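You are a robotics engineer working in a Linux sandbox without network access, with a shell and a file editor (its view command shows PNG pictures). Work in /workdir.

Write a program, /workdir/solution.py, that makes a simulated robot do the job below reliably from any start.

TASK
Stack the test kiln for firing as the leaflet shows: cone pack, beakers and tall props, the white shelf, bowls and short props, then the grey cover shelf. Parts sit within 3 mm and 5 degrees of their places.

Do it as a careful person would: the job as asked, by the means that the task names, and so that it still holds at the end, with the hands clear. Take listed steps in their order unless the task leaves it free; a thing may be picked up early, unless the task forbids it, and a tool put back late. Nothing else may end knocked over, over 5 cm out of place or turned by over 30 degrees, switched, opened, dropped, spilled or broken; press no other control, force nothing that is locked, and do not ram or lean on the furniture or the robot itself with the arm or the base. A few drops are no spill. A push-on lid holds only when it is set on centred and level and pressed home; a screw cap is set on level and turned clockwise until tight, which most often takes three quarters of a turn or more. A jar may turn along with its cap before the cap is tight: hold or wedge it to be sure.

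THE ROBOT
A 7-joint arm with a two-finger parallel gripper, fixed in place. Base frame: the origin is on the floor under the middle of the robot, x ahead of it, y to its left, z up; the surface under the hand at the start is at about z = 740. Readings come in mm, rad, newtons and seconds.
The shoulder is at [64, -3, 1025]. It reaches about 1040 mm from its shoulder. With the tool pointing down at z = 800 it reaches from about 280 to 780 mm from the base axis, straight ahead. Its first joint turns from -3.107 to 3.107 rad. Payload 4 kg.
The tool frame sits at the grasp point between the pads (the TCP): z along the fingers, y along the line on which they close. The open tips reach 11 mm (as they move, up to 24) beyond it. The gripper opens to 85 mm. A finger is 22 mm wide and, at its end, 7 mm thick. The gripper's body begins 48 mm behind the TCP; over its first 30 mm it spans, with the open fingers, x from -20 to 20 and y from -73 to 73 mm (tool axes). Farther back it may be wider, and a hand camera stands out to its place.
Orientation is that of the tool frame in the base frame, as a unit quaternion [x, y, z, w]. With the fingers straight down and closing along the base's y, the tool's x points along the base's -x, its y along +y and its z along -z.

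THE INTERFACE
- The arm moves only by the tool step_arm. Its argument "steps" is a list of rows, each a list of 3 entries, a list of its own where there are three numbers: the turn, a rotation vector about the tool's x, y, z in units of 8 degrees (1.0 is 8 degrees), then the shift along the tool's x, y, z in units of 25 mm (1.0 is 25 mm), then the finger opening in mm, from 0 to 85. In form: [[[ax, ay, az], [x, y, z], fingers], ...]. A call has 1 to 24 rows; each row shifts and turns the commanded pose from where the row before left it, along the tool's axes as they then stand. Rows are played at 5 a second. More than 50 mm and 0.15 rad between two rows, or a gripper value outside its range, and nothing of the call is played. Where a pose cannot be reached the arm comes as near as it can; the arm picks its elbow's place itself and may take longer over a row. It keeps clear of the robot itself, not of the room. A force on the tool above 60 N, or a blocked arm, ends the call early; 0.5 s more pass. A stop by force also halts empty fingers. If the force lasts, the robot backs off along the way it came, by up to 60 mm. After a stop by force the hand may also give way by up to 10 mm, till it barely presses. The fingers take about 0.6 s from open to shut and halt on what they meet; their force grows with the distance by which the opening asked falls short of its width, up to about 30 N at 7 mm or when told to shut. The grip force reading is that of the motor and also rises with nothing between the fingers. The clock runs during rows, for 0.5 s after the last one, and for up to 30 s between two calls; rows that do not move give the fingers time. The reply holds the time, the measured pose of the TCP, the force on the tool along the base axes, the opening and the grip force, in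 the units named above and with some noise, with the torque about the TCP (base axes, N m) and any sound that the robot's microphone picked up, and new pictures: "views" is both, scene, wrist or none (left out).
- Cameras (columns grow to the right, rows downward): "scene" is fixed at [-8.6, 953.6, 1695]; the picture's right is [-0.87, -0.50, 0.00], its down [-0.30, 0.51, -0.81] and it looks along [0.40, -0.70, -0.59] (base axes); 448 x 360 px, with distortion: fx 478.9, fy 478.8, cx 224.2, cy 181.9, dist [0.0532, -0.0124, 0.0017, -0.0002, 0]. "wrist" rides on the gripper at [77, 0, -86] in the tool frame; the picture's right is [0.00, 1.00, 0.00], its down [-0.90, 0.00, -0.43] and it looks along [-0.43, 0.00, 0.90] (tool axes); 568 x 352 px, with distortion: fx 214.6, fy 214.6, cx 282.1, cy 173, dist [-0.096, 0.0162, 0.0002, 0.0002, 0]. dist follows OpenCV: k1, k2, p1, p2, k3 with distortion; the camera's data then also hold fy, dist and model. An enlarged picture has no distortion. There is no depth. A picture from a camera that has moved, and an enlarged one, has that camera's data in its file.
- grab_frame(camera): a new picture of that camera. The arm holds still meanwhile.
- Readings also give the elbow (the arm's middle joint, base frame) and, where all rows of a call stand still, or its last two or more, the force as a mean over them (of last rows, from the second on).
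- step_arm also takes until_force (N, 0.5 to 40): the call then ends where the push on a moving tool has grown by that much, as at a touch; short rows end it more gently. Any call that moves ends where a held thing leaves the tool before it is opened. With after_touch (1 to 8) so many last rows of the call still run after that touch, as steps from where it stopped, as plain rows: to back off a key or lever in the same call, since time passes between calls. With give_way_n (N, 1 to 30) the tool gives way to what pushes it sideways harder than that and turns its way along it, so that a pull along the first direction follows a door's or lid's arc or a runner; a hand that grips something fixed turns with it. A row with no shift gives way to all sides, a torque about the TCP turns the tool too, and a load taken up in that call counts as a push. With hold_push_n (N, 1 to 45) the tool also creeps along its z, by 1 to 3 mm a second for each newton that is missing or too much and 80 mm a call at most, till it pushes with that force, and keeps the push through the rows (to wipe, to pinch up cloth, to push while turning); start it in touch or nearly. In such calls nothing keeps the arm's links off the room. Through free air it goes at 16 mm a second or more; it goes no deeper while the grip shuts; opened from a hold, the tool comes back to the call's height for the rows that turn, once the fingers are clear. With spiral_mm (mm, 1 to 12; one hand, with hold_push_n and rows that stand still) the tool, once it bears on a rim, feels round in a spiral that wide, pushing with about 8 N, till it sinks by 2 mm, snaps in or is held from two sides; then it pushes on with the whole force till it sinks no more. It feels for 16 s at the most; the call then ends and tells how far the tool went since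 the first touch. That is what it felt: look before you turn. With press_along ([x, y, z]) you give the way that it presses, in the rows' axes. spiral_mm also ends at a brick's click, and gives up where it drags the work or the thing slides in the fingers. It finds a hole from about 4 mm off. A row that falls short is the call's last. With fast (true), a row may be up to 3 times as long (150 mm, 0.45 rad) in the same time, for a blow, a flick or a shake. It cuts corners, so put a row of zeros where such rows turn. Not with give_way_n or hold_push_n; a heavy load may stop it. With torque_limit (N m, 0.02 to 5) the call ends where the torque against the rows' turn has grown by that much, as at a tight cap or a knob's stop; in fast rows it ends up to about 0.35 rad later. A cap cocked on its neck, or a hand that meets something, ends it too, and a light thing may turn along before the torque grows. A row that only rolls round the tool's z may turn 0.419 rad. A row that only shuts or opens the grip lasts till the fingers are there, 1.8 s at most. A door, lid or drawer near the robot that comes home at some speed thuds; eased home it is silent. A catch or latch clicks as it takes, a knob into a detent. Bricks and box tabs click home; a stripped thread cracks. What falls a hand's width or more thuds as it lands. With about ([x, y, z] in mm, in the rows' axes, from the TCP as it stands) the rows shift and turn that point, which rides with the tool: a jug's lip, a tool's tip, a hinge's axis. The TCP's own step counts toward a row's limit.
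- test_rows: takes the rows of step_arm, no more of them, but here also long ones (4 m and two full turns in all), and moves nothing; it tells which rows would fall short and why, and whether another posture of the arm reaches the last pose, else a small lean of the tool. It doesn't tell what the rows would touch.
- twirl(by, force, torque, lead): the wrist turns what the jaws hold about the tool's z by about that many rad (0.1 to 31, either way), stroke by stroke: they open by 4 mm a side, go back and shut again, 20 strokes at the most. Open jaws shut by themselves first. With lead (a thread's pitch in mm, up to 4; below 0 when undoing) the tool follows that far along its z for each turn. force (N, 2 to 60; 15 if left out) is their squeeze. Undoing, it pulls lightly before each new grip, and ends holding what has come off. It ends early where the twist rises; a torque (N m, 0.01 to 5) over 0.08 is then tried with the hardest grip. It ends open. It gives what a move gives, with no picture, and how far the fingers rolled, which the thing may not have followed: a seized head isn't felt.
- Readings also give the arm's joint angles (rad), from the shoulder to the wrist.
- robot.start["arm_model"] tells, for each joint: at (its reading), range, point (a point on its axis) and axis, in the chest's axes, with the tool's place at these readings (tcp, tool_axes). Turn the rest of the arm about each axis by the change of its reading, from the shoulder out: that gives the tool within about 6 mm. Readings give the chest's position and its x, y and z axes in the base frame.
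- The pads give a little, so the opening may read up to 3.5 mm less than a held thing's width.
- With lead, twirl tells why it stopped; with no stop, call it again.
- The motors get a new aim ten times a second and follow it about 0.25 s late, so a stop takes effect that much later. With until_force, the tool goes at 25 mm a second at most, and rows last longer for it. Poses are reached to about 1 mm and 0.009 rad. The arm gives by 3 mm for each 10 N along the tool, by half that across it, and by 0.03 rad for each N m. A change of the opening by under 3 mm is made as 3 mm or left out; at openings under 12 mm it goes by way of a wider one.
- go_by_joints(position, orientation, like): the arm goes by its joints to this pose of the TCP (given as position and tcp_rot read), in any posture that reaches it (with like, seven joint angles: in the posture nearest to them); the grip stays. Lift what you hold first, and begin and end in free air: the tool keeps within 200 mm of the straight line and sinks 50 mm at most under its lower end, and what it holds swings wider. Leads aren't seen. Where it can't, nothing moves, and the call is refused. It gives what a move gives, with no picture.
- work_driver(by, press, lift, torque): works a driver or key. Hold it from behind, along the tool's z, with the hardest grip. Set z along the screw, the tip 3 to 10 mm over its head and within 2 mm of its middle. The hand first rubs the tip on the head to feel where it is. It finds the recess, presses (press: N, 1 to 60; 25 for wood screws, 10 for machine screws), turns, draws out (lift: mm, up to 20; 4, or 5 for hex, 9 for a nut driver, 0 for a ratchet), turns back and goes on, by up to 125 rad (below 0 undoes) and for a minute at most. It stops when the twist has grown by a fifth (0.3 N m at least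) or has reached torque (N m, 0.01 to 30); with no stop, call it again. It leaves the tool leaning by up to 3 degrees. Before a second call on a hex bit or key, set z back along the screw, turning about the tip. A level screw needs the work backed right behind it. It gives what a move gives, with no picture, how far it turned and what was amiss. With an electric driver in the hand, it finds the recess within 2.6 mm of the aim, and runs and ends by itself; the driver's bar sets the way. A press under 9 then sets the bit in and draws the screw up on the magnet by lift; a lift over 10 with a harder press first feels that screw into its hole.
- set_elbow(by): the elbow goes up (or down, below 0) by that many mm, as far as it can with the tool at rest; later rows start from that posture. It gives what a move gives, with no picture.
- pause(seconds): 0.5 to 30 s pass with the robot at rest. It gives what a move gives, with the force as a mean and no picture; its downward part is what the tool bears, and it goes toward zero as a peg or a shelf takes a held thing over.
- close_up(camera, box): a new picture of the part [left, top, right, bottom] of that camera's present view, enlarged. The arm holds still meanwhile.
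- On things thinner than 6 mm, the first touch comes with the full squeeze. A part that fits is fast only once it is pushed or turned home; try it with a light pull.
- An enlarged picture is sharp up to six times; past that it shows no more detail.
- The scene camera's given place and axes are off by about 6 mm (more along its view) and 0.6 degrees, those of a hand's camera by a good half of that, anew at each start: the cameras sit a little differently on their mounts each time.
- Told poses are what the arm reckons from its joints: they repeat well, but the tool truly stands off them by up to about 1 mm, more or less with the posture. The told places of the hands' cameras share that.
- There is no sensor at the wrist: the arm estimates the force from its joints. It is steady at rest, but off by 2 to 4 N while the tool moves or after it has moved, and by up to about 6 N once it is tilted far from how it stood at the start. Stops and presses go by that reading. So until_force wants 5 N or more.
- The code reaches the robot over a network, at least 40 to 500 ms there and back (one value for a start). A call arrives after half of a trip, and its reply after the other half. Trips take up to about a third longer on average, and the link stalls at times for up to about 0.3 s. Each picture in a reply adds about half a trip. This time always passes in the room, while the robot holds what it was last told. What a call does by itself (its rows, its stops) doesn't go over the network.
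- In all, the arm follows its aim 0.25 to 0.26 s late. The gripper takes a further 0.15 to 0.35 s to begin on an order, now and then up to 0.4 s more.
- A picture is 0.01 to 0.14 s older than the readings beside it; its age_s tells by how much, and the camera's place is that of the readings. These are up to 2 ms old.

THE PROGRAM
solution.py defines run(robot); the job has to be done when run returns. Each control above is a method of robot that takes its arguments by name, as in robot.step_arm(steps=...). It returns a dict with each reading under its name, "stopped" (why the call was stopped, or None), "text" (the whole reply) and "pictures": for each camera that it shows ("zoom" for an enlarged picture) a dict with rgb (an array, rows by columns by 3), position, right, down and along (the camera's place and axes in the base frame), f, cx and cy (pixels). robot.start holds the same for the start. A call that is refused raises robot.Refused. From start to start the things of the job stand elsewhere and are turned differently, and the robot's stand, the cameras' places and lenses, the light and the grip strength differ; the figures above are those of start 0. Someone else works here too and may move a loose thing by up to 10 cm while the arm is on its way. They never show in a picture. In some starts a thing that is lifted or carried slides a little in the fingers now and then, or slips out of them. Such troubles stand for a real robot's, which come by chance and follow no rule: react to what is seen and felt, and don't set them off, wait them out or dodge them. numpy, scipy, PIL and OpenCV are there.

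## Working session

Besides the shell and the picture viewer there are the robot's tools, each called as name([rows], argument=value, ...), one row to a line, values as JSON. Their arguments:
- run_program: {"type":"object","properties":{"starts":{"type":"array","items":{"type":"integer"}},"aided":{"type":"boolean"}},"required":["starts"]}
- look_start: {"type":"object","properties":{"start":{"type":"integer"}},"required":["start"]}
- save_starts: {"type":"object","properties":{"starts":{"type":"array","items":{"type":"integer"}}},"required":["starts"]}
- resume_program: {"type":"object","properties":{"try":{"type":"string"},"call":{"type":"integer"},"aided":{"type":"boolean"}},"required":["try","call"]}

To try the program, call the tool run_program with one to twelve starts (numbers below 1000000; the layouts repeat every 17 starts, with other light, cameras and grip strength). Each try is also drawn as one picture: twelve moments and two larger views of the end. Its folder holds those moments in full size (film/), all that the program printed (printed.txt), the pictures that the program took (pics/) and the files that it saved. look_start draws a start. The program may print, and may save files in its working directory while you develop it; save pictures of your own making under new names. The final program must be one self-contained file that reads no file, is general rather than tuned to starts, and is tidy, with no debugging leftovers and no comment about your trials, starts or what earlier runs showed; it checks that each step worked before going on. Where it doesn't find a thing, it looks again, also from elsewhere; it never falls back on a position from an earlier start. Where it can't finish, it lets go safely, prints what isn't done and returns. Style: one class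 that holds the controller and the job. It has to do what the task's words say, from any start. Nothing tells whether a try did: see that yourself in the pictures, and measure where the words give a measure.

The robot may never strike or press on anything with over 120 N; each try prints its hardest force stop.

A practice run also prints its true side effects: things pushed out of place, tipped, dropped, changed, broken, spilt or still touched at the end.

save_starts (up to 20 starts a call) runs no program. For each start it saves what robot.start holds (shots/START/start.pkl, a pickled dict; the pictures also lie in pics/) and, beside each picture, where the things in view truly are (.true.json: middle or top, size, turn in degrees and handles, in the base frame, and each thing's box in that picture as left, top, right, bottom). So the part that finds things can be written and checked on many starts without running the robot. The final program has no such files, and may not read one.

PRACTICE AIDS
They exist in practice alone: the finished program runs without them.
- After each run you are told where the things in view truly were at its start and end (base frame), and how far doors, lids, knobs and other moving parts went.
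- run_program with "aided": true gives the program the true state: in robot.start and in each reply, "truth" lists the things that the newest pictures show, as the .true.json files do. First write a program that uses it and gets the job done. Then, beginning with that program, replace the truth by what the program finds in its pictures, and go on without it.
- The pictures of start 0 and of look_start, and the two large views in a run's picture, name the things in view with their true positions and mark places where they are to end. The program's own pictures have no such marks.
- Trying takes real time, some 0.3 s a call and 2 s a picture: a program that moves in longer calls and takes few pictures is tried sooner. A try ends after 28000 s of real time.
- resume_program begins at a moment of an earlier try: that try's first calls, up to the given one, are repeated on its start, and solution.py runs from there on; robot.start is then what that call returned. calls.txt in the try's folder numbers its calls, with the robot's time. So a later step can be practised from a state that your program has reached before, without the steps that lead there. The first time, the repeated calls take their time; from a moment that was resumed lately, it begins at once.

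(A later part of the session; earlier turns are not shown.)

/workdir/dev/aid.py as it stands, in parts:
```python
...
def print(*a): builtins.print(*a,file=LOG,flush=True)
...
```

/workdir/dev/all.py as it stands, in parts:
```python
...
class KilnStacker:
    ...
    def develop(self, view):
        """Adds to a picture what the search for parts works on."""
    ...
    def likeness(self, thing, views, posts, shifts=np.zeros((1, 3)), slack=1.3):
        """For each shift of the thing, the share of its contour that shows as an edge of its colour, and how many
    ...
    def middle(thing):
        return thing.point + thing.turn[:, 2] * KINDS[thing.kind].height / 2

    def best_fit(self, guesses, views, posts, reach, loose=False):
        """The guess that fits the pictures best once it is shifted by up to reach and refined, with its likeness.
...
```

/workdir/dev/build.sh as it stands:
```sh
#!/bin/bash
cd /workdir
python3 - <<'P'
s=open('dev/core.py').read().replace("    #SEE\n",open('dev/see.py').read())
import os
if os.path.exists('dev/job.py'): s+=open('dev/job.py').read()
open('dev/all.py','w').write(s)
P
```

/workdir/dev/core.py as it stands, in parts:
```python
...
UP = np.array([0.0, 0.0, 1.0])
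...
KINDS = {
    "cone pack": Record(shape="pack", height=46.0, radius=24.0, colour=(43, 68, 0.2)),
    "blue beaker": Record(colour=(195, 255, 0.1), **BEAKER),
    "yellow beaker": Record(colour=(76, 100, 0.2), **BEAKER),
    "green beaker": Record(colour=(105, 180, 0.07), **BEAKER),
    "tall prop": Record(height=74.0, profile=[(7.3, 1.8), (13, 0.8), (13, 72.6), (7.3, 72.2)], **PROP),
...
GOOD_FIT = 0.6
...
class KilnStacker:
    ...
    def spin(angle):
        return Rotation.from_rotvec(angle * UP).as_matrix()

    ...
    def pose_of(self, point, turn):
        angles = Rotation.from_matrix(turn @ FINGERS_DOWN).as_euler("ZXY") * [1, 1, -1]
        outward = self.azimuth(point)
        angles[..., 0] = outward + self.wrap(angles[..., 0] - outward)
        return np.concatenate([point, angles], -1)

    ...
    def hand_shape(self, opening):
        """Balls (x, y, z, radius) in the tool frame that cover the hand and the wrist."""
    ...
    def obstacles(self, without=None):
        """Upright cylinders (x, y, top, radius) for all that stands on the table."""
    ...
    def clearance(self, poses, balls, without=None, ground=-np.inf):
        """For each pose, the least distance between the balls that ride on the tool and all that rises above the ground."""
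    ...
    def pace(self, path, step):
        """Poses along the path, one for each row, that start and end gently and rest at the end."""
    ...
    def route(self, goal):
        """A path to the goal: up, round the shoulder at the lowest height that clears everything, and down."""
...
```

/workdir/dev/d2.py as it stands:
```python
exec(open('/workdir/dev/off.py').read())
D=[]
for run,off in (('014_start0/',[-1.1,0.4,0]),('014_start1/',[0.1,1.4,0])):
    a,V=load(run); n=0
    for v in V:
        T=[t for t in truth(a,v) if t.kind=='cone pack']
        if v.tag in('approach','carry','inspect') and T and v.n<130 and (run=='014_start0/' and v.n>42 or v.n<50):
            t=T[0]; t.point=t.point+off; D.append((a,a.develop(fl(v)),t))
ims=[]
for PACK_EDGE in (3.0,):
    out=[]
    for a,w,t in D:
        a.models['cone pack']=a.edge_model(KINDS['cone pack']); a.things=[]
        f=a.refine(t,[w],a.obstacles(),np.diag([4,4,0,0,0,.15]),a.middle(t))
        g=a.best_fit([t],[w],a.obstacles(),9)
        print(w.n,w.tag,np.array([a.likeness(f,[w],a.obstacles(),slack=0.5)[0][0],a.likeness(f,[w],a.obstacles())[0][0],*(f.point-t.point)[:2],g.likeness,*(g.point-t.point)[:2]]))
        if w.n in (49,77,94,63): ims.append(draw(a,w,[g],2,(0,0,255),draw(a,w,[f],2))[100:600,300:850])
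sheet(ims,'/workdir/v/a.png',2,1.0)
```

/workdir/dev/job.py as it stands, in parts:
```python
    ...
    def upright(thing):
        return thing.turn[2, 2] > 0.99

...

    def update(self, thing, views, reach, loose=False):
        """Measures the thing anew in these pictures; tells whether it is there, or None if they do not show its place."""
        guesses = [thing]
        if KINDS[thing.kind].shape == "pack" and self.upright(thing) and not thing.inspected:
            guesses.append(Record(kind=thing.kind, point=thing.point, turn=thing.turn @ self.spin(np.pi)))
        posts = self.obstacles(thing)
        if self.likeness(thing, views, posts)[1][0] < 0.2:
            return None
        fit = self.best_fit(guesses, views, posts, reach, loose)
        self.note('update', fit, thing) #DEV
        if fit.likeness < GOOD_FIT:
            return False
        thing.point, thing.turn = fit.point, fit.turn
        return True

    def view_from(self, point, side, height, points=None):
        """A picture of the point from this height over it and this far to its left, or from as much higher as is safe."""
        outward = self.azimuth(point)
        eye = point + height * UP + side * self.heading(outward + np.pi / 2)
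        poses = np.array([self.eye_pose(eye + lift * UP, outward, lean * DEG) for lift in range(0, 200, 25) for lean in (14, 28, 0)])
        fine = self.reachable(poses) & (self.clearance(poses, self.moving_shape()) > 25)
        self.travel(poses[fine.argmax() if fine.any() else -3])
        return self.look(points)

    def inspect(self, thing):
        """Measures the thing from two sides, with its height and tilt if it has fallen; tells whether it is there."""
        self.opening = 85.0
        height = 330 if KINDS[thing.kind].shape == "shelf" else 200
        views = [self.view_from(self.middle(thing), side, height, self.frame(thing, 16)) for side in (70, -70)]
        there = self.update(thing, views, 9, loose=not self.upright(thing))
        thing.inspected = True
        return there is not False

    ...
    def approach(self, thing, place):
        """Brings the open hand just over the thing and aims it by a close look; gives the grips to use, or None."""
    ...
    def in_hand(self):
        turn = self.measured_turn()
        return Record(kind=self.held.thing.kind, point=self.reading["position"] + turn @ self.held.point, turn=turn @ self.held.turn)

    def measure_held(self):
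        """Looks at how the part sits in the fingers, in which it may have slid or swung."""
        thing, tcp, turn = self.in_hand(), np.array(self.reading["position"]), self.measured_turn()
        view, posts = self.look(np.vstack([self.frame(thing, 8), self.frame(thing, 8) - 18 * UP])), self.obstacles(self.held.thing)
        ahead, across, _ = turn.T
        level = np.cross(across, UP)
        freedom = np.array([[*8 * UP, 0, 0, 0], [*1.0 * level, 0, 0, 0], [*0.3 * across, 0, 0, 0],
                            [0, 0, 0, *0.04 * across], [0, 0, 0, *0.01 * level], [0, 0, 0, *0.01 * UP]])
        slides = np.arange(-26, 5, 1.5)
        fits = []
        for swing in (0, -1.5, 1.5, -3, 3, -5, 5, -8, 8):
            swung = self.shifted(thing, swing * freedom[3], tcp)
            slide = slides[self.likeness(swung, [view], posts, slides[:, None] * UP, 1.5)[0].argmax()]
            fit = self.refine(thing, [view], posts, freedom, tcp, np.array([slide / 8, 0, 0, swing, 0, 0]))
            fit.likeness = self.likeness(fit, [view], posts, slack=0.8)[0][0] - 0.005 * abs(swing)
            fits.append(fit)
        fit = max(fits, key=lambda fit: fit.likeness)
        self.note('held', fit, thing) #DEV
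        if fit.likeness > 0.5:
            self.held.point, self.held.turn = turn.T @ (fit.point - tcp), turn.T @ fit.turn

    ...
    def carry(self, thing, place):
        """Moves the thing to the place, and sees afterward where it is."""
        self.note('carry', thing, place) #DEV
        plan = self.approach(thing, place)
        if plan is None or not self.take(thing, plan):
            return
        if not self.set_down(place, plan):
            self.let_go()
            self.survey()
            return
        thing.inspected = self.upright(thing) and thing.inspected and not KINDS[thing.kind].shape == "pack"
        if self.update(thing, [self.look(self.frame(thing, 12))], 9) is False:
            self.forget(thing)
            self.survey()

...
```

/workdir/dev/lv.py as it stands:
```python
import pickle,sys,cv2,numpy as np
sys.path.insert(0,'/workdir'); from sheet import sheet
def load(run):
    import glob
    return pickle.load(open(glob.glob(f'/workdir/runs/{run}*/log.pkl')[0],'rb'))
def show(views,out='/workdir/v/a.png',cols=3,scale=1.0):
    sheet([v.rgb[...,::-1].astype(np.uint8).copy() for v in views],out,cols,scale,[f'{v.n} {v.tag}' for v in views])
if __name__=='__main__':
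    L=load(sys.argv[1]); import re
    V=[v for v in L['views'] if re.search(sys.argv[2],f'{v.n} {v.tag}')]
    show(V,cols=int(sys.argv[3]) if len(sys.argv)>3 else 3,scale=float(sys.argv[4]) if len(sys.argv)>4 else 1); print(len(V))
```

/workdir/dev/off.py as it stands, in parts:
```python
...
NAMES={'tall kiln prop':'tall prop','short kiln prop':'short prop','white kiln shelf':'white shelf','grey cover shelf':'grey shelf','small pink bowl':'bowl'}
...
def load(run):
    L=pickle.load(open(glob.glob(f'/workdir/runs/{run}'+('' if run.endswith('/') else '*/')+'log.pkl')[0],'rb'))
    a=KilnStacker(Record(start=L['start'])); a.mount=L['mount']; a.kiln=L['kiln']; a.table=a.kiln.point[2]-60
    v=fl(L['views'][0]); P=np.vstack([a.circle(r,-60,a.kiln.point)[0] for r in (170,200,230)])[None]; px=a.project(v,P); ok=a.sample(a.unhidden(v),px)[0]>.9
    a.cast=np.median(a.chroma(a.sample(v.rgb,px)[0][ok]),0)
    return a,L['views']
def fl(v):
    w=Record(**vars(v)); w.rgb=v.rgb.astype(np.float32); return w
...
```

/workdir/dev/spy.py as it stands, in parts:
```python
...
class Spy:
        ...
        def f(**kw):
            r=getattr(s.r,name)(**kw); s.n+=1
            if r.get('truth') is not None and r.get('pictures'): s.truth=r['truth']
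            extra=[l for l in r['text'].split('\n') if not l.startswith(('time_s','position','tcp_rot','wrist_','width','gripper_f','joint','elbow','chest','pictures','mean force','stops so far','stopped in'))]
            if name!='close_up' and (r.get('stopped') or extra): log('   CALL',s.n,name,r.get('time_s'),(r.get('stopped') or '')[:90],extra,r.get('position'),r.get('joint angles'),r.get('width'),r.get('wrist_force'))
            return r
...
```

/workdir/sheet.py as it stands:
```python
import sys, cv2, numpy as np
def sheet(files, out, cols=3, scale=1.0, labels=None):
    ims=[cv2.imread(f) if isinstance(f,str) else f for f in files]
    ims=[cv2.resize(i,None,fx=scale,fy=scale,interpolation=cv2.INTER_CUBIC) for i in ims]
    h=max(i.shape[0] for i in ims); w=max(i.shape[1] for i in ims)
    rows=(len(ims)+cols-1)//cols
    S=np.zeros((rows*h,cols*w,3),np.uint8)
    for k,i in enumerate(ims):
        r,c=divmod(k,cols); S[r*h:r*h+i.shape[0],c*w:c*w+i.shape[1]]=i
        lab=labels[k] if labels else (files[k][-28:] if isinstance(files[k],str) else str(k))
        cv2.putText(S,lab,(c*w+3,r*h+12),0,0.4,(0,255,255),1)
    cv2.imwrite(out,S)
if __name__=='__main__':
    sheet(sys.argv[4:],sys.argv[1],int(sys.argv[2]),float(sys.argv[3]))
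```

View /workdir/v/a.png

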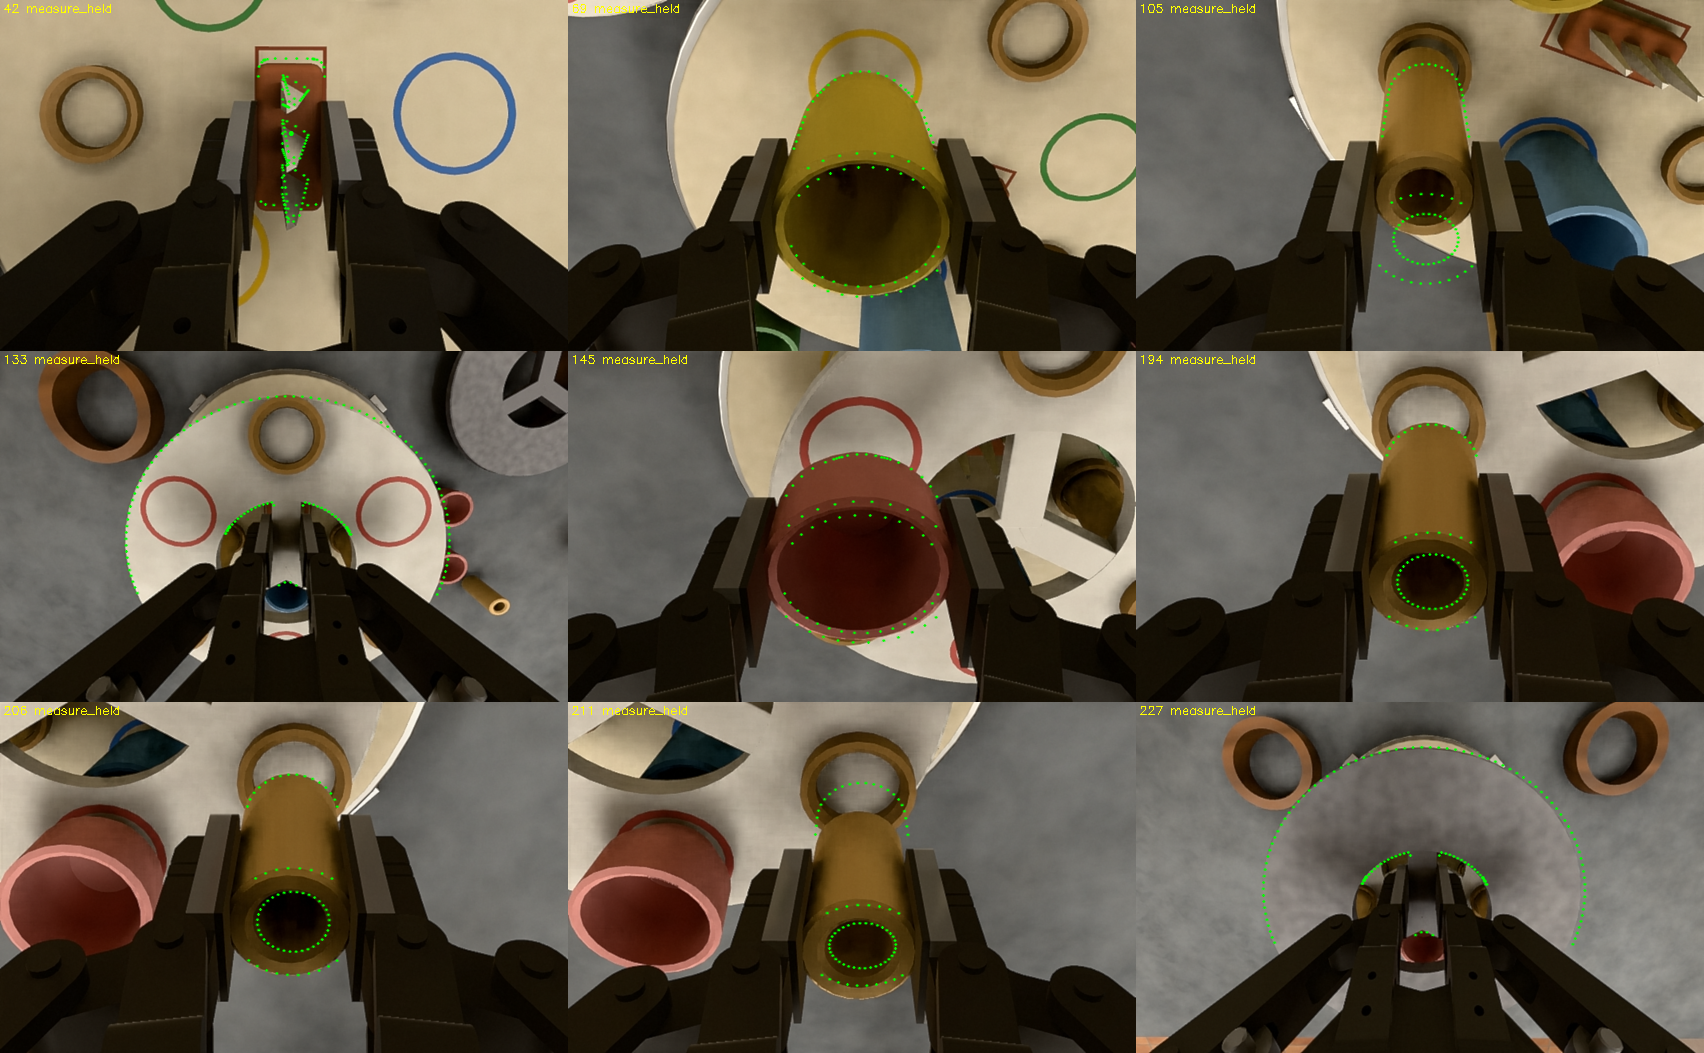

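```bash
cd /workdir; python3 - <<'E'
s=open('dev/job.py').read()
old=s[s.index("    def update(self"):s.index("    def view_from")]
new='''    def update(self, thing, views, reach, doubtful=False):
        """Measures the thing anew in these pictures; tells whether it is there, or None if they do not show its place.
        A doubtful thing may face the other way or, if it has fallen, lie at any height and tilt."""
        guesses, loose = [thing], doubtful and not self.upright(thing)
        if doubtful and not loose:
            guesses.append(Record(kind=thing.kind, point=thing.point, turn=thing.turn @ self.spin(np.pi)))
        posts = self.obstacles(thing)
        if self.likeness(thing, views, posts)[1][0] < 0.2:
            return None
        fit, moved = (self.best_fit(guesses, views, posts, shift, loose) for shift in (0, reach))
        if moved.likeness > fit.likeness + 0.06:
            fit = moved
        self.note('update', fit, thing) #DEV
        if fit.likeness < GOOD_FIT:
            return False
        thing.point, thing.turn = fit.point, fit.turn
        return True

'''
s=s.replace(old,new)
s=s.replace("there = self.update(thing, views, 9, loose=not self.upright(thing))","there = self.update(thing, views, 9, doubtful=True)")
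s=s.replace("- 0.005 * abs(swing)","- 0.02 * abs(swing)")
s=s.replace("""        thing.inspected = self.upright(thing) and thing.inspected and not KINDS[thing.kind].shape == "pack"
""","""        thing.inspected = stood and self.upright(thing)
""").replace("""        plan = self.approach(thing, place)
        if plan is None or not self.take""","""        plan, stood = self.approach(thing, place), self.upright(thing)
        if plan is None or not self.take""")
open('dev/job.py','w').write(s)
E
dev/build.sh; cat > dev/d5.py <<'E'
exec(open('/workdir/dev/off.py').read())
class Off(KilnStacker):
    def note(s,what,fit,b=None): s.fit=fit
    def look(s,p=None): return s.v
for run in sys.argv[1:]:
    a,V=load(run); a.__class__=Off
    offs=[]
    for v in V:
        if v.tag!='measure_held': continue
        a.v=a.develop(fl(v)); a.things=[Record(kind=t.kind,point=t.point,turn=t.turn,place=None) for t in v.things]; a.rests=v.rests
        a.reading=dict(position=v.tcp,tcp_rot=Rotation.from_matrix(v.turn).as_quat(),width=v.width)
        m=[t for t in a.things if t.kind==v.held.kind and not any(t.kind==u.kind and u.placed and np.allclose(u.point,t.point) for u in v.things)][0]
        a.held=Record(thing=m,point=v.held.point,turn=v.held.turn,width=v.held.width); p=a.in_hand(); a.measure_held(); f=a.fit
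        c=[t for t in v.truth if NAMES.get(t['name'],t['name'])==f.kind]; mid=a.middle(f)+UP*{'grey shelf':-3.5}.get(f.kind,0); t=min(c,key=lambda t:np.linalg.norm(np.array(t['centre'])-mid))
        print(v.n,f.kind,'%.2f'%f.likeness,'moved',f.point-p.point,'turn',np.degrees(Rotation.from_matrix(f.turn@p.turn.T).as_rotvec()),'err',mid-t['centre'],t['tilt'])
E
python3 dev/d5.py 014_start0/ 014_start1/; python3 dev/d2.py
```

```text
38 short prop 0.88 moved [-0.16  0.32 -0.08] turn [ 0.12 -0.09  0.03] err [-1.05  0.04 -0.44] 0
55 cone pack 0.90 moved [-0.97  1.67  0.97] turn [ 1.34  0.06 -0.62] err [-0.85  0.61  0.9 ] 1
71 cone pack 0.88 moved [ 0.41  0.07 -0.24] turn [ 0.01 -0.24 -0.03] err [-1.1   0.27 -0.21] 0
89 cone pack 0.88 moved [ 0.63  0.12 -0.3 ] turn [-0.13 -0.26  0.07] err [-1.97  0.56 -0.07] 0
119 cone pack 0.88 moved [ 0.65  0.2  -0.27] turn [-0.14 -0.7   0.02] err [-2.13 -0.04 -0.14] 0
148 cone pack 0.88 moved [ 0.63  0.23 -0.41] turn [ 0.11 -0.18  0.06] err [-1.82  0.48 -0.48] 0
164 cone pack 0.88 moved [ 0.56  0.42 -0.04] turn [-0.33 -0.35  0.07] err [-1.55 -0.14  0.39] 0
193 cone pack 0.88 moved [ 0.28  0.09 -0.12] turn [-0.01 -0.17  0.05] err [-1.79  0.41 -0.49] 0
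221 cone pack 0.88 moved [ 0.49  0.29 -0.36] turn [-0.03 -0.08 -0.  ] err [-1.34  0.31 -0.33] 0
250 cone pack 0.88 moved [ 0.35  0.09 -0.3 ] turn [ 0.16 -0.3   0.04] err [-2.03  0.34 -0.26] 0
279 cone pack 0.88 moved [0.09 0.17 0.01] turn [ 0.11 -0.23  0.01] err [-1.02  0.34  0.34] 1
309 cone pack 0.88 moved [ 0.58  0.12 -0.26] turn [-0.29 -0.39 -0.01] err [-1.45 -0.46 -0.34] 0
337 cone pack 0.88 moved [ 0.72  0.15 -0.31] turn [-0.07 -0.4   0.08] err [-1.74  0.49  0.12] 0
367 cone pack 0.88 moved [ 0.87  0.28 -0.15] turn [-0.35 -0.36  0.02] err [-1.35  0.72 -0.02] 0
395 cone pack 0.88 moved [ 1.22  0.42 -0.26] turn [-0.26 -0.18  0.03] err [-1.13 -0.08 -0.34] 0
411 cone pack 0.88 moved [ 0.27  0.02 -0.06] turn [-0.1  -0.82  0.06] err [-1.89  0.16  0.17] 1
442 cone pack 0.88 moved [ 0.46  0.06 -0.13] turn [-0.25 -0.12 -0.04] err [-0.99  0.16 -0.1 ] 1
454 blue beaker 0.87 moved [-0.21 -0.23  0.21] turn [-0.31 -0.03 -0.  ] err [-1.2   0.14  0.24] 1
467 yellow beaker 0.87 moved [-0.12 -0.54  0.13] turn [-0.67  0.01 -0.  ] err [-0.84  0.39  0.26] 1
479 green beaker 0.87 moved [-0.04 -0.4   0.48] turn [-0.23  0.1   0.01] err [-1.31  0.02 -0.39] 0
491 tall prop 0.91 moved [-0.13 -0.02  0.53] turn [-0.16  0.02 -0.  ] err [-1.22 -0.09  0.76] 0
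503 tall prop 0.83 moved [-0.11 -0.39  0.02] turn [-0.56  0.13  0.  ] err [-1.76  0.4  -0.45] 1
516 tall prop 0.81 moved [-0.6  -0.4   0.13] turn [-0.1   0.3   0.02] err [-1.17 -0.29  0.76] 0
544 yellow beaker 0.91 moved [-0.32 -0.02  0.15] turn [-0.13  0.07 -0.  ] err [-1.24 -0.29  0.38] 0
561 white shelf 0.84 moved [-0.52  0.12 -0.88] turn [-0.09 -0.77 -0.16] err [-1.95 -0.18 -0.33] 0
573 bowl 0.82 moved [-0.1   0.16 -0.39] turn [-0.08  0.12  0.01] err [-1.47 -0.28 -0.65] 0
585 bowl 0.81 moved [-0.49  0.02 -0.39] turn [-0.06  0.18  0.01] err [-1.95  0.71 -0.26] 0
597 bowl 0.90 moved [-0.57  0.2  -0.23] turn [ 0.04  0.43 -0.01] err [-1.18 -0.36 -0.  ] 1
609 short prop 0.91 moved [ 0.08 -0.12  0.58] turn [-0.02 -0.12 -0.  ] err [-1.73  0.44  0.41] 0
623 short prop 0.90 moved [0.32 0.27 0.17] turn [-0.29 -0.08 -0.  ] err [-1.55  0.62  0.2 ] 0
635 short prop 0.81 moved [-0.34 -0.47  0.42] turn [-0.28  0.27  0.  ] err [-1.19  0.06  0.75] 0
651 grey shelf 0.75 moved [-0.13  0.22 -1.1 ] turn [-0.09  0.2  -0.33] err [-1.28  0.36 -0.59] 1
42 cone pack 0.87 moved [0.54 1.53 0.43] turn [0.09 0.02 0.26] err [0.58 0.85 0.85] 0
57 blue beaker 0.91 moved [-0.61  0.7  -0.04] turn [ 0.13  0.57 -0.03] err [ 0.55  1.21 -0.2 ] 0
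69 yellow beaker 0.87 moved [-0.89  0.5  -0.35] turn [-0.03  0.98 -0.01] err [-0.14  1.21 -0.11] 1
81 green beaker 0.86 moved [-0.17  0.92  0.22] turn [0.03 0.67 0.04] err [ 0.26  1.24 -0.65] 1
93 tall prop 0.74 moved [-0.39  0.7  -0.12] turn [-0.27  0.18  0.16] err [-0.26  1.09 -0.38] 1
105 tall prop 0.86 moved [ -0.34   1.59 -16.05] turn [ 0.9   0.65 -0.01] err [-0.63  1.5  -0.71] 1
117 tall prop 0.83 moved [-0.78  0.88 -0.03] turn [ 0.09  0.55 -0.03] err [-0.38  1.29  0.21] 1
133 white shelf 0.82 moved [-0.38  0.78 -0.86] turn [ 0.31 -0.49 -0.48] err [-0.11  0.89 -1.3 ] 0
145 bowl 0.79 moved [-0.68  0.87 -1.72] turn [ 0.58  0.91 -0.05] err [-1.3   1.12 -0.99] 1
157 bowl 0.78 moved [-1.2   0.64 -0.92] turn [-0.01  0.47 -0.06] err [-0.4   0.76 -0.98] 0
169 bowl 0.77 moved [-0.6   0.78 -0.42] turn [-0.06  1.09  0.02] err [-0.26  1.07 -0.39] 1
182 short prop 0.90 moved [0.46 0.77 0.08] turn [0.09 0.02 0.03] err [ 0.14  1.28 -0.08] 0
194 short prop 0.89 moved [0.46 0.8  0.44] turn [-0.05 -0.16 -0.03] err [-0.35  1.52 -0.23] 1
206 short prop 0.84 moved [-0.21  0.49 -0.56] turn [-0.11 -0.15 -0.01] err [-0.66  1.29 -0.32] 1
211 short prop 0.81 moved [-10.2    0.69   1.68] turn [ 0.09 11.94 -0.15] err [ 0.02  1.24 -0.26] 12
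227 grey shelf 0.61 moved [-0.13  1.   -1.16] turn [ 0.58  0.   -0.5 ] err [ 0.05  1.41 -1.31] 0
33 approach [ 0.  0.  0.  0.  0. -9. -9.]
42 carry [ 0.  0.  0.  0.  0. -9. -9.]
44 inspect [ 0.87  0.91 -0.39 -0.4   0.91 -0.39 -0.4 ]
46 inspect [ 0.86  0.9  -0.12 -0.08  0.9  -0.12 -0.08]
49 approach [ 0.87  0.91 -0.44  0.2   0.91 -0.44  0.2 ]
59 carry [ 0.84  0.87 -0.04 -0.3   0.87 -0.04 -0.3 ]
61 inspect [ 0.88  0.91 -0.14 -0.53  0.91 -0.14 -0.53]
63 inspect [ 0.86  0.88 -0.27 -0.01  0.88 -0.27 -0.01]
66 approach [ 0.84  0.87 -0.36 -0.29  0.87 -0.36 -0.29]
77 carry [0.83 0.84 0.47 0.02 0.79 3.79 0.01]
79 inspect [ 0.89  0.91  0.3  -0.37  0.91  0.3  -0.37]
81 inspect [0.86 0.88 0.44 0.48 0.88 0.44 0.48]
84 approach [0.85 0.86 0.16 0.05 0.86 0.16 0.05]
94 carry [ 0.83  0.85 -0.17 -0.32  0.85 -0.17 -0.32]
108 inspect [ 0.86  0.91  0.21 -0.48  0.91  0.21 -0.48]
110 inspect [ 0.86  0.88  0.21 -0.03  0.88  0.21 -0.03]
113 approach [ 0.83  0.87 -0.09 -0.2   0.87 -0.09 -0.2 ]
124 carry [0.81 0.83 0.11 0.2  0.83 0.11 0.2 ]
32 inspect [ 0.89  0.9   0.19 -0.44  0.9   0.19 -0.44]
34 inspect [ 0.91  0.9   0.6  -0.01  0.9   0.6  -0.01]
37 approach [ 0.9   0.93  0.24 -0.29  0.93  0.24 -0.29]
48 carry [0.92 0.94 0.14 0.24 0.94 0.14 0.24]
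```

```bash
cd /workdir; grep -v "admit False" runs/014_start0/log.txt | awk '$1>440 || /CALL/' | grep -v "update survey" | cut -c1-170 | grep -v " shut " | head -90
```

```text
   CALL 173 set_elbow 273.8  ['out of reach, approached as far as the arm can: row 1'] [474.7, -79.5, 1027.8] [-0.585, 0.155, -0.407, 1.796, 0.019, 0.962, 0.178] 84.8 [-2
   CALL 228 set_elbow 355.7  ['out of reach, approached as far as the arm can: row 1'] [474.9, -379.4, 1027.6] [-1.084, 0.539, -0.421, 1.271, 0.051, 1.187, 0.719] 60.2 [-
   CALL 259 set_elbow 402.8  ['out of reach, approached as far as the arm can: row 1'] [475.5, -79.6, 1027.3] [-0.15, 0.131, 0.094, 1.815, -0.086, 0.956, 0.281] 84.8 [-1.
   CALL 345 set_elbow 529.8  ['out of reach, approached as far as the arm can: row 1'] [473.9, -379.5, 1026.3] [-0.881, 0.504, -0.063, 1.281, -0.161, 1.197, 0.871] 60.2 [
   CALL 422 set_elbow 642.3  ['out of reach, approached as far as the arm can: row 1'] [475.2, -79.6, 1028.1] [-0.374, 0.141, -0.157, 1.799, -0.044, 0.967, 0.243] 84.8 [-
  442 held measure_held cone pack like 0.68 moved [-0.8  0.1  0.1] turned [-0.3  1.9  0.1] | fit-true [-1.5  0.2  0.1] tilt 1 yaw -90.0
  443 down off [ 0.  -0.6  0.2] F=[-0.4, -0.6, 3.7] hand [0.2 0.5 1.8] J3=-0.241
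  446 update carry cone pack like 0.72 moved [ 0.4 -0.8  0. ] turned [0.  0.  0.2] | fit-true [-2.7 -0.4  0.1] tilt 0 yaw -90.0
446 t=678.5 CARRY blue beaker [380.1 189.  740.1] tilt 0 yaw 0 -> [574.9 -79.7 800.1] tilt 0
  449 update approach blue beaker like 0.94 moved [-0.6 -1.2  0. ] turned [0. 0. 0.] | fit-true [-0.5 -0.2  0.1] tilt 0 yaw -5.0
  454 held measure_held blue beaker like 0.87 moved [-0.2 -0.   0.2] turned [-0.1 -0.  -0. ] | fit-true [-1.2  0.1  0.2] tilt 1 yaw -55.0
  456 down off [0.2 0.2 0.2] F=[-1.5, 0.5, 2.7] hand [-10.    0.3  -0.1] J3=-0.197
  459 update carry blue beaker like 0.92 moved [ 0.1 -0.   0. ] turned [0. 0. 0.] | fit-true [-1.   0.3  0.1] tilt 0 yaw -55.0
459 t=702.3 CARRY yellow beaker [617.4 171.6 740.1] tilt 0 yaw 0 -> [670.9 -24.2 800.1] tilt 0
  462 update approach yellow beaker like 0.95 moved [-0.9 -0.8  0. ] turned [0. 0. 0.] | fit-true [-1.5 -0.2  0.1] tilt 0 yaw 167.0
  467 held measure_held yellow beaker like 0.87 moved [-0.2 -0.4  0.1] turned [-0.5  0.1 -0. ] | fit-true [-0.8  0.4  0.3] tilt 1 yaw 157.0
  468 down off [-0.2 -0.4  0. ] F=[-1.6, -1.7, 0.8] hand [10.   0.3  0. ] J3=-0.286
  471 update carry yellow beaker like 0.91 moved [ 0.1 -0.3  0. ] turned [0. 0. 0.] | fit-true [-1.  -0.5  0.1] tilt 0 yaw 156.0
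471 t=723.1 CARRY green beaker [ 435.5 -101.8  740.1] tilt 0 yaw 0 -> [ 670.9 -135.1  800.1] tilt 0
  474 update approach green beaker like 0.91 moved [-1.2 -1.1  0. ] turned [0. 0. 0.] | fit-true [-1.6  0.1  0.1] tilt 0 yaw 58.0
  479 held measure_held green beaker like 0.87 moved [-0.1 -0.2  0.5] turned [-0.1  0.2  0. ] | fit-true [-1.3  0.  -0.4] tilt 0 yaw 58.0
  480 down off [0.3 0.2 0.4] F=[-0.6, 0.7, 1.6] hand [-20.1   0.2   0.1] J3=-0.161
  483 update carry green beaker like 0.94 moved [0.6 0.1 0. ] turned [0. 0. 0.] | fit-true [-1.5  0.1  0.1] tilt 0 yaw 57.0
483 t=744.2 CARRY tall prop [476.8  63.9 740.1] tilt 0 yaw 0 -> [714.9 -79.6 800.1] tilt 0
  486 update approach tall prop like 0.91 moved [-0.5 -1.1  0. ] turned [0. 0. 0.] | fit-true [-0.7 -0.2  0.1] tilt 0 yaw -116.0
  491 held measure_held tall prop like 0.91 moved [-0.3  0.1  0.5] turned [-0.   0.1  0. ] | fit-true [-1.2 -0.1  0.8] tilt 0 yaw -126.0
  492 down off [-0.3 -0.3  0.4] F=[-1.5, 1.0, 0.5] hand [ 0.1 -0.2  0.3] J3=-0.225
  495 update carry tall prop like 0.85 moved [-0.8 -0.5  0. ] turned [0. 0. 0.] | fit-true [-1.9 -0.1  0.1] tilt 0 yaw -125.0
495 t=765.5 CARRY tall prop [388.1  97.2 740.1] tilt 0 yaw 0 -> [600.9 -13.8 800.1] tilt 0
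  498 update approach tall prop like 0.93 moved [-0.5 -1.4  0. ] turned [0. 0. 0.] | fit-true [-1.4 -0.2  0.1] tilt 0 yaw 32.0
  503 held measure_held tall prop like 0.83 moved [-0.2 -0.2  0. ] turned [-0.4  0.2  0. ] | fit-true [-1.8  0.4 -0.5] tilt 1 yaw 13.0
  504 down off [0.4 0.1 0. ] F=[-1.5, 1.2, 2.4] hand [0.2 0.3 0.3] J3=-0.279
  507 update carry tall prop like 0.85 moved [0.3 0.3 0. ] turned [0. 0. 0.] | fit-true [-1.8 -0.5  0.1] tilt 0 yaw 13.0
507 t=786.2 CARRY tall prop [555.7 295.3 740.1] tilt 0 yaw 0 -> [ 600.9 -145.5  800.1] tilt 0
  510 update approach tall prop like 0.93 moved [-0.3 -1.4  0. ] turned [0. 0. 0.] | fit-true [-0.7 -0.1  0.1] tilt 0 yaw 29.0
  516 held measure_held tall prop like 0.81 moved [-0.6 -0.2  0.1] turned [0.1 0.3 0. ] | fit-true [-1.2 -0.3  0.8] tilt 0 yaw -22.0
  517 down off [0.4 0.5 0.1] F=[-1.3, 0.8, 4.0] hand [-19.7   0.2   0.5] J3=-0.182
  520 update carry tall prop like 0.93 moved [0.3 0.8 0. ] turned [0. 0. 0.] | fit-true [-1.7  0.3  0.1] tilt 0 yaw -21.0
  524 update check_stack blue beaker like 0.89 moved [0.4 0.2 0. ] turned [0. 0. 0.] | fit-true [-0.6  0.5  0.1] tilt 0 yaw -55.0
  524 update check_stack yellow beaker like 0.19 moved [-6.2  8.   0. ] turned [0. 0. 0.] | fit-true [ 29.8 -27.5   0.1] tilt 0 yaw 141.0
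  524 update check_stack green beaker like 0.90 moved [0.1 0.2 0. ] turned [0. 0. 0.] | fit-true [-1.4  0.3  0.1] tilt 0 yaw 57.0
  524 update check_stack tall prop like 0.91 moved [ 0.4 -0.4  0. ] turned [0. 0. 0.] | fit-true [-1.3 -0.   0.1] tilt 0 yaw -21.0
  524 update check_stack tall prop like 0.91 moved [0.5 0.6 0. ] turned [0. 0. 0.] | fit-true [-1.3  0.1  0.1] tilt 0 yaw 13.0
  524 update check_stack tall prop like 0.90 moved [0.7 0.4 0. ] turned [0. 0. 0.] | fit-true [-1.1  0.3  0.1] tilt 0 yaw -125.0
  524 update check_stack cone pack like 0.91 moved [1.6 0.6 0. ] turned [ 0.   0.  -0.7] | fit-true [-1.1  0.1  0.1] tilt 0 yaw -90.0
  536 admit True yellow beaker [634.5  12.3 800.1] tilt 0 yaw 0 like 0.86/2.9
536 t=829.0 CARRY yellow beaker [634.5  12.3 800.1] tilt 0 yaw 0 -> [670.9 -24.2 800.1] tilt 0
  539 update approach yellow beaker like 0.92 moved [-0.2 -1.3  0. ] turned [0. 0. 0.] | fit-true [-0.7  0.   0.1] tilt 0 yaw 141.0
  544 held measure_held yellow beaker like 0.91 moved [-0.4  0.1  0.2] turned [-0.   0.1 -0. ] | fit-true [-1.2 -0.3  0.4] tilt 0 yaw 122.0
  545 down off [ 0.3 -0.   0.1] F=[-2.5, -1.4, 1.7] hand [-0.3  0.   0.2] J3=-0.438
  548 update carry yellow beaker like 0.90 moved [ 0.4 -0.   0. ] turned [0. 0. 0.] | fit-true [-0.7 -0.2  0.1] tilt 0 yaw 121.0
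  552 update check_stack blue beaker like 0.90 moved [-0.2  0.   0. ] turned [0. 0. 0.] | fit-true [-0.7  0.5  0.1] tilt 0 yaw -55.0
  552 update check_stack green beaker like 0.91 moved [ 0. -0.  0.] turned [0. 0. 0.] | fit-true [-1.4  0.3  0.1] tilt 0 yaw 57.0
  552 update check_stack tall prop like 0.90 moved [-0.1 -0.2  0. ] turned [0. 0. 0.] | fit-true [-1.4 -0.2  0.1] tilt 0 yaw -21.0
  552 update check_stack tall prop like 0.92 moved [-0.2 -0.   0. ] turned [0. 0. 0.] | fit-true [-1.5  0.1  0.1] tilt 0 yaw 13.0
  552 update check_stack tall prop like 0.90 moved [-0.  0.  0.] turned [0. 0. 0.] | fit-true [-1.2  0.3  0.1] tilt 0 yaw -125.0
  552 update check_stack cone pack like 0.90 moved [-0.   0.1  0. ] turned [0.  0.  0.5] | fit-true [-1.1  0.3  0.1] tilt 0 yaw -90.0
  552 update check_stack yellow beaker like 0.91 moved [0.1 0.3 0. ] turned [0. 0. 0.] | fit-true [-0.6  0.1  0.1] tilt 0 yaw 121.0
552 t=853.7 CARRY white shelf [760.3 223.9 770.1] tilt 0 yaw 115 -> [638.9 -79.6 874.1] tilt 0
  555 update approach white shelf like 0.92 moved [-0.   0.3  0. ] turned [ 0.   0.  -0.3] | fit-true [-0.7  0.2  0.6] tilt 0 yaw -95.0
  561 held measure_held white shelf like 0.84 moved [-0.6  0.2 -0.9] turned [ 0.  -0.7 -0.2] | fit-true [-2.  -0.2 -0.3] tilt 0 yaw -90.0
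  562 down off [ 0.5 -0.2 -0. ] F=[-1.1, 0.2, -3.0] hand [ 0.1 -0.   9.5] J3=-0.454
  565 update carry white shelf like 0.87 moved [0.6 0.  0. ] turned [-0.  -0.  -0.3] | fit-true [-1.5  0.4 -0.4] tilt 0 yaw -90.0
565 t=876.0 CARRY bowl [ 534.9 -238.1  740.1] tilt 0 yaw 0 -> [673.6 -20.3 883.1] tilt 0
  568 update approach bowl like 0.95 moved [-1.9 -1.2  0. ] turned [0. 0. 0.] | fit-true [-1.  -0.2  0.1] tilt 0 yaw 86.0
  573 held measure_held bowl like 0.82 moved [-0.1  0.2 -0.4] turned [0.  0.2 0. ] | fit-true [-1.5 -0.3 -0.7] tilt 0 yaw 66.0
  574 down off [ 0.4  0.2 -0.4] F=[-2.3, -0.9, 1.1] hand [-10.2   0.    5.3] J3=-0.412
  577 update carry bowl like 0.92 moved [0.5 0.4 0. ] turned [0. 0. 0.] | fit-true [-0.9  0.1  0.1] tilt 0 yaw 65.0
577 t=897.2 CARRY bowl [ 535.8 -465.7  740.1] tilt 0 yaw 0 -> [570.6 -79.5 883.1] tilt 0
  580 update approach bowl like 0.95 moved [-2.  -1.3  0. ] turned [0. 0. 0.] | fit-true [-1.2  0.   0.1] tilt 0 yaw -162.0
  585 held measure_held bowl like 0.81 moved [-0.5  0.1 -0.4] turned [0.  0.3 0. ] | fit-true [-2.   0.7 -0.3] tilt 0 yaw -142.0
  586 down off [-0.1 -0.  -0.4] F=[-1.3, -1.3, 2.1] hand [-19.7  -0.2   0.4] J3=-0.436
  589 update carry bowl like 0.95 moved [ 0.3 -0.2  0. ] turned [0. 0. 0.] | fit-true [-1.1  0.3  0.1] tilt 0 yaw -141.0
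589 t=919.6 CARRY bowl [ 416.7 -433.2  740.1] tilt 0 yaw 0 -> [ 673.4 -139.1  883.1] tilt 0
  592 update approach bowl like 0.95 moved [-1.3 -1.7  0. ] turned [0. 0. 0.] | fit-true [-1.6  0.1  0.1] tilt 0 yaw 83.0
  597 held measure_held bowl like 0.90 moved [-0.6  0.3 -0.2] turned [ 0.1  0.5 -0. ] | fit-true [-1.2 -0.4 -0. ] tilt 1 yaw 133.0
  598 down off [ 0.  -0.3 -0.4] F=[-0.8, -0.3, -0.1] hand [ 0.1 -0.1  0.3] J3=-0.438
  601 update carry bowl like 0.94 moved [0.6 0.1 0. ] turned [0. 0. 0.] | fit-true [-1.   0.   0.1] tilt 0 yaw 134.0
601 t=941.7 CARRY short prop [ 459.6 -245.7  740.1] tilt 0 yaw 0 -> [715.5 -79.9 883.1] tilt 0
  604 update approach short prop like 0.95 moved [-1.1 -0.2  0. ] turned [0. 0. 0.] | fit-true [-1.5  0.1  0.1] tilt 0 yaw 52.0
  609 held measure_held short prop like 0.91 moved [-0.  -0.   0.6] turned [ 0.1 -0.  -0. ] | fit-true [-1.7  0.4  0.4] tilt 0 yaw 71.0
  612 down off [-0.2  0.3  0.7] F=[-1.2, 0.7, 4.9] hand [-10.1   0.1  -0. ] J3=-0.4
  615 update carry short prop like 0.84 moved [-0.1  0.5  0. ] turned [0. 0. 0.] | fit-true [-1.6  0.6  0.1] tilt 0 yaw 71.0
615 t=965.5 CARRY short prop [ 563.9 -322.2  740.1] tilt 0 yaw 0 -> [601.8 -13.7 883.1] tilt 0
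  618 update approach short prop like 0.95 moved [-1.  -0.5  0. ] turned [0. 0. 0.] | fit-true [-2.1  0.3  0.1] tilt 0 yaw 157.0
  623 held measure_held short prop like 0.90 moved [0.3 0.3 0.2] turned [-0.2  0.  -0. ] | fit-true [-1.6  0.6  0.2] tilt 0 yaw -175.0
  624 down off [0.1 0.2 0.2] F=[1.7, 0.0, 1.8] hand [0.2 0.2 0. ] J3=-0.501
  627 update carry short prop like 0.85 moved [-0.1 -0.4  0. ] turned [0. 0. 0.] | fit-true [-1.3 -0.1  0.1] tilt 0 yaw -174.0
627 t=987.2 CARRY short prop [513.3 211.2 740.1] tilt 0 yaw 50 -> [ 601.2 -145.3  883.1] tilt 0
  630 update approach short prop like 0.94 moved [ 0.1 -0.3  0. ] turned [0. 0. 0.] | fit-true [-0.6 -0.1  0.1] tilt 0 yaw 38.0
```

```bash
cd /workdir; cat > dev/tl.py <<'E'
exec(open('/workdir/dev/off.py').read())
a,V=load(sys.argv[1]); lo,hi=int(sys.argv[3]),int(sys.argv[4])
for v in V:
    if lo<=v.n<=hi:
        print(v.n,v.tag,v.tcp,[(t['centre'],t['yaw'],t['tilt']) for t in v.truth if sys.argv[2] in t['name']])
E
python3 dev/tl.py 014_start0/ yellow 460 526; python3 dev/lv.py 014_start0 '^(471|474|479|483|486|491|495|503|507|516|520|522) ' 4 0.8
```

```text
462 approach [617.9 171.5 826. ] [([618.0, 171.0, 769.0], 167.0, 0)]
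467 measure_held [670.3 -24.4 884.3] [([671.0, -25.0, 859.0], 157.0, 1)]
471 carry [671.3 -23.7 899.3] [([672.0, -24.0, 829.0], 156.0, 0)]
474 approach [ 434.3 -101.9  827. ] [([672.0, -24.0, 829.0], 156.0, 0)]
479 measure_held [ 671.1 -134.9  882. ] [([672.0, -24.0, 829.0], 156.0, 0)]
483 carry [ 671.2 -135.1  898.8] [([672.0, -24.0, 829.0], 156.0, 0)]
486 approach [476.3  63.8 843.7] [([635.0, 9.0, 829.0], 148.0, 0)]
491 measure_held [715.2 -79.4 900.2] [([635.0, 9.0, 829.0], 148.0, 0)]
495 carry [715.7 -79.7 917.5] [([635.0, 9.0, 829.0], 148.0, 0)]
498 approach [388.1  97.8 845.9] [([635.0, 9.0, 829.0], 148.0, 0)]
503 measure_held [601.7 -13.5 899.8] [([635.0, 9.0, 829.0], 148.0, 0)]
507 carry [601.7 -13.8 918. ] [([635.0, 11.0, 829.0], 141.0, 0)]
510 approach [556.6 295.3 842.8] [([635.0, 11.0, 829.0], 141.0, 0)]
516 measure_held [ 601.7 -145.3  901.1] [([635.0, 11.0, 829.0], 141.0, 0)]
520 carry [ 601.7 -145.   918. ] [([635.0, 11.0, 829.0], 141.0, 0)]
522 check_stack [596.5   7.2 989.1] [([635.0, 11.0, 829.0], 141.0, 0)]
524 check_stack [ 573.9 -152.   990.6] [([635.0, 11.0, 829.0], 141.0, 0)]
526 survey [ 475.3 -379.7 1027.2] [([635.0, 11.0, 829.0], 141.0, 0)]
12
```

View /workdir/v/a.png

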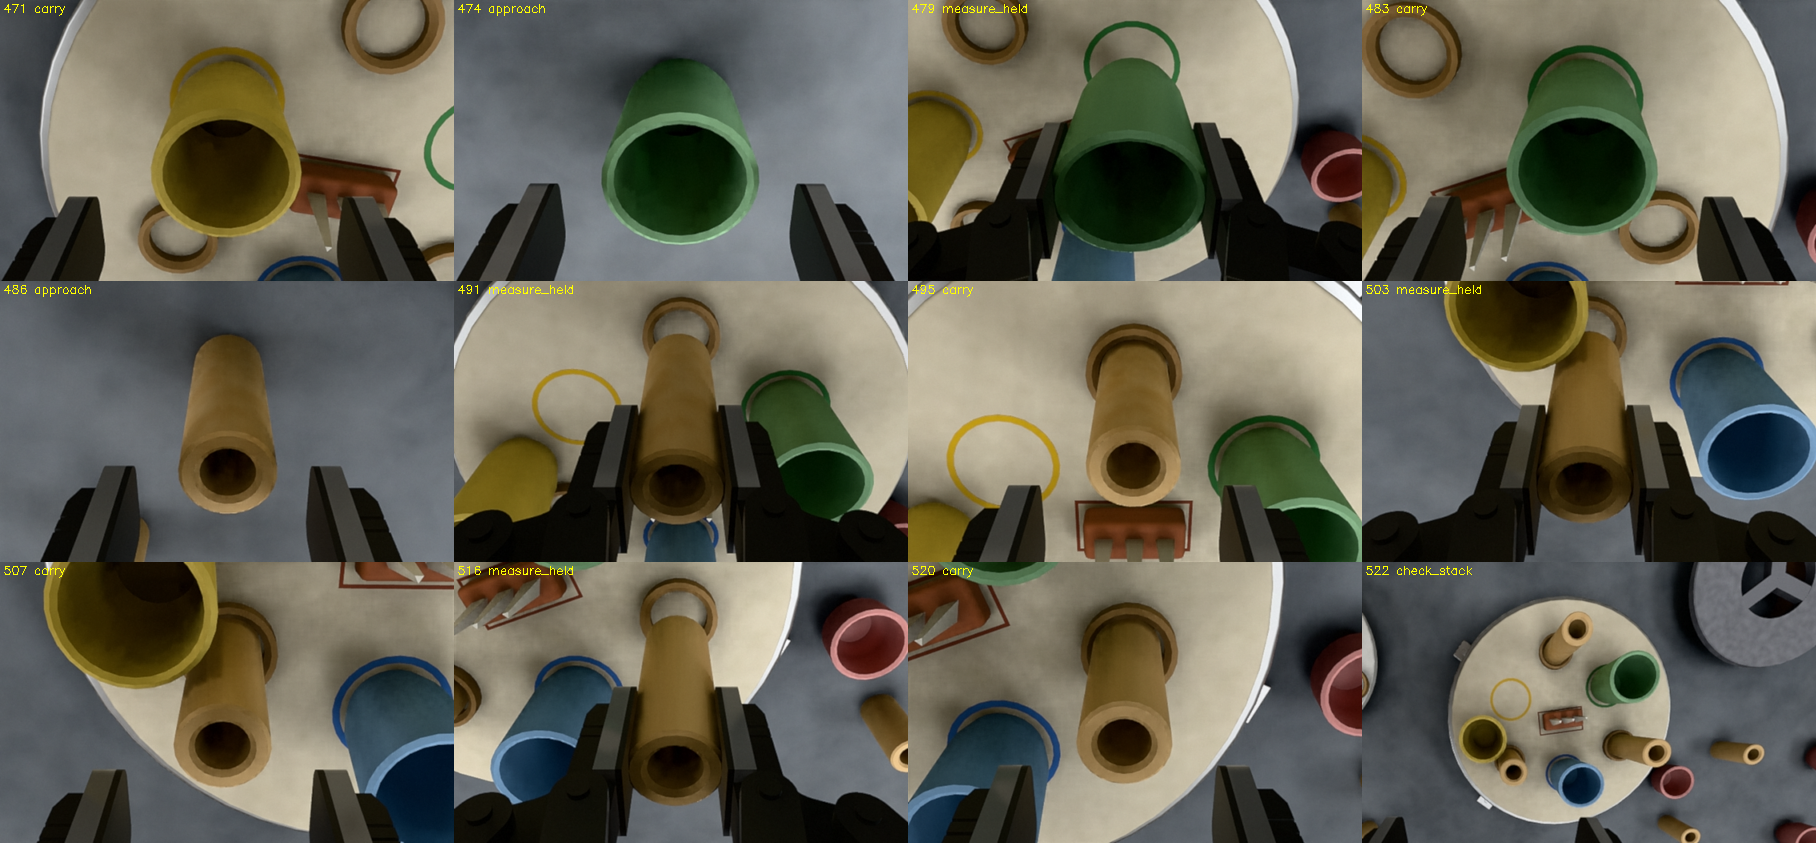

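```bash
cd /workdir; sed -n 480,489p runs/014_start0/calls.txt | cut -c1-300; cat > dev/d6.py <<'E'
exec(open('/workdir/dev/off.py').read())
a,V=load('014_start0/')
v=[v for v in V if v.n==483][0]; w=[v for v in V if v.n==486][0]
a.things=[Record(kind=t.kind,point=t.point,turn=t.turn,place=None) for t in w.things]
a.reading=dict(position=v.tcp,tcp_rot=Rotation.from_matrix(v.turn).as_quat(),width=v.width); a.opening=42
P=a.pace(a.route(a.pose_of(w.tcp,w.turn)),44.)
y=[t for t in a.things if 'yellow' in t.kind]; a.things=y
print(np.column_stack([P[:,:3],a.clearance(P,a.hand_shape(62))]))
E
python3 dev/d6.py; grep -l . runs/0*start0*/printed.txt | head; grep -i -n "moved\|again\|miss" runs/00[5-9]*start0*/printed.txt runs/01[01]*start0*/printed.txt | head
```

```text
480 740.5 s step_arm
481 742.2 s step_arm
482 744.2 s step_arm
483 744.2 s close_up
484 747.6 s step_arm
485 748.7 s step_arm
486 748.8 s close_up
487 751.4 s step_arm
488 753.1 s step_arm
489 754.9 s step_arm
[[ 662.81 -120.55  903.7    43.  ]
 [ 639.24  -84.14  903.7    27.57]
 [ 612.86  -49.71  903.7    33.24]
 [ 583.7   -17.6   903.7    65.23]
 [ 551.89   11.88  903.7    80.31]
 [ 517.5    38.31  903.7    84.82]
 [ 480.74   61.33  903.7    95.85]
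 [ 476.3    63.8   865.39   67.94]
 [ 476.3    63.8   843.7    55.4 ]
 [ 476.3    63.8   843.7    55.4 ]
 [ 476.3    63.8   843.7    55.4 ]]
runs/003_start0/printed.txt
runs/004_start0/printed.txt
runs/005_start0/printed.txt
runs/006_start0/printed.txt
runs/010_start0/printed.txt
runs/014_start0/printed.txt
runs/006_start0/printed.txt:91:   MOVED yellow beaker [618. 171. 740.] -> [604. 230. 740.] 0
```

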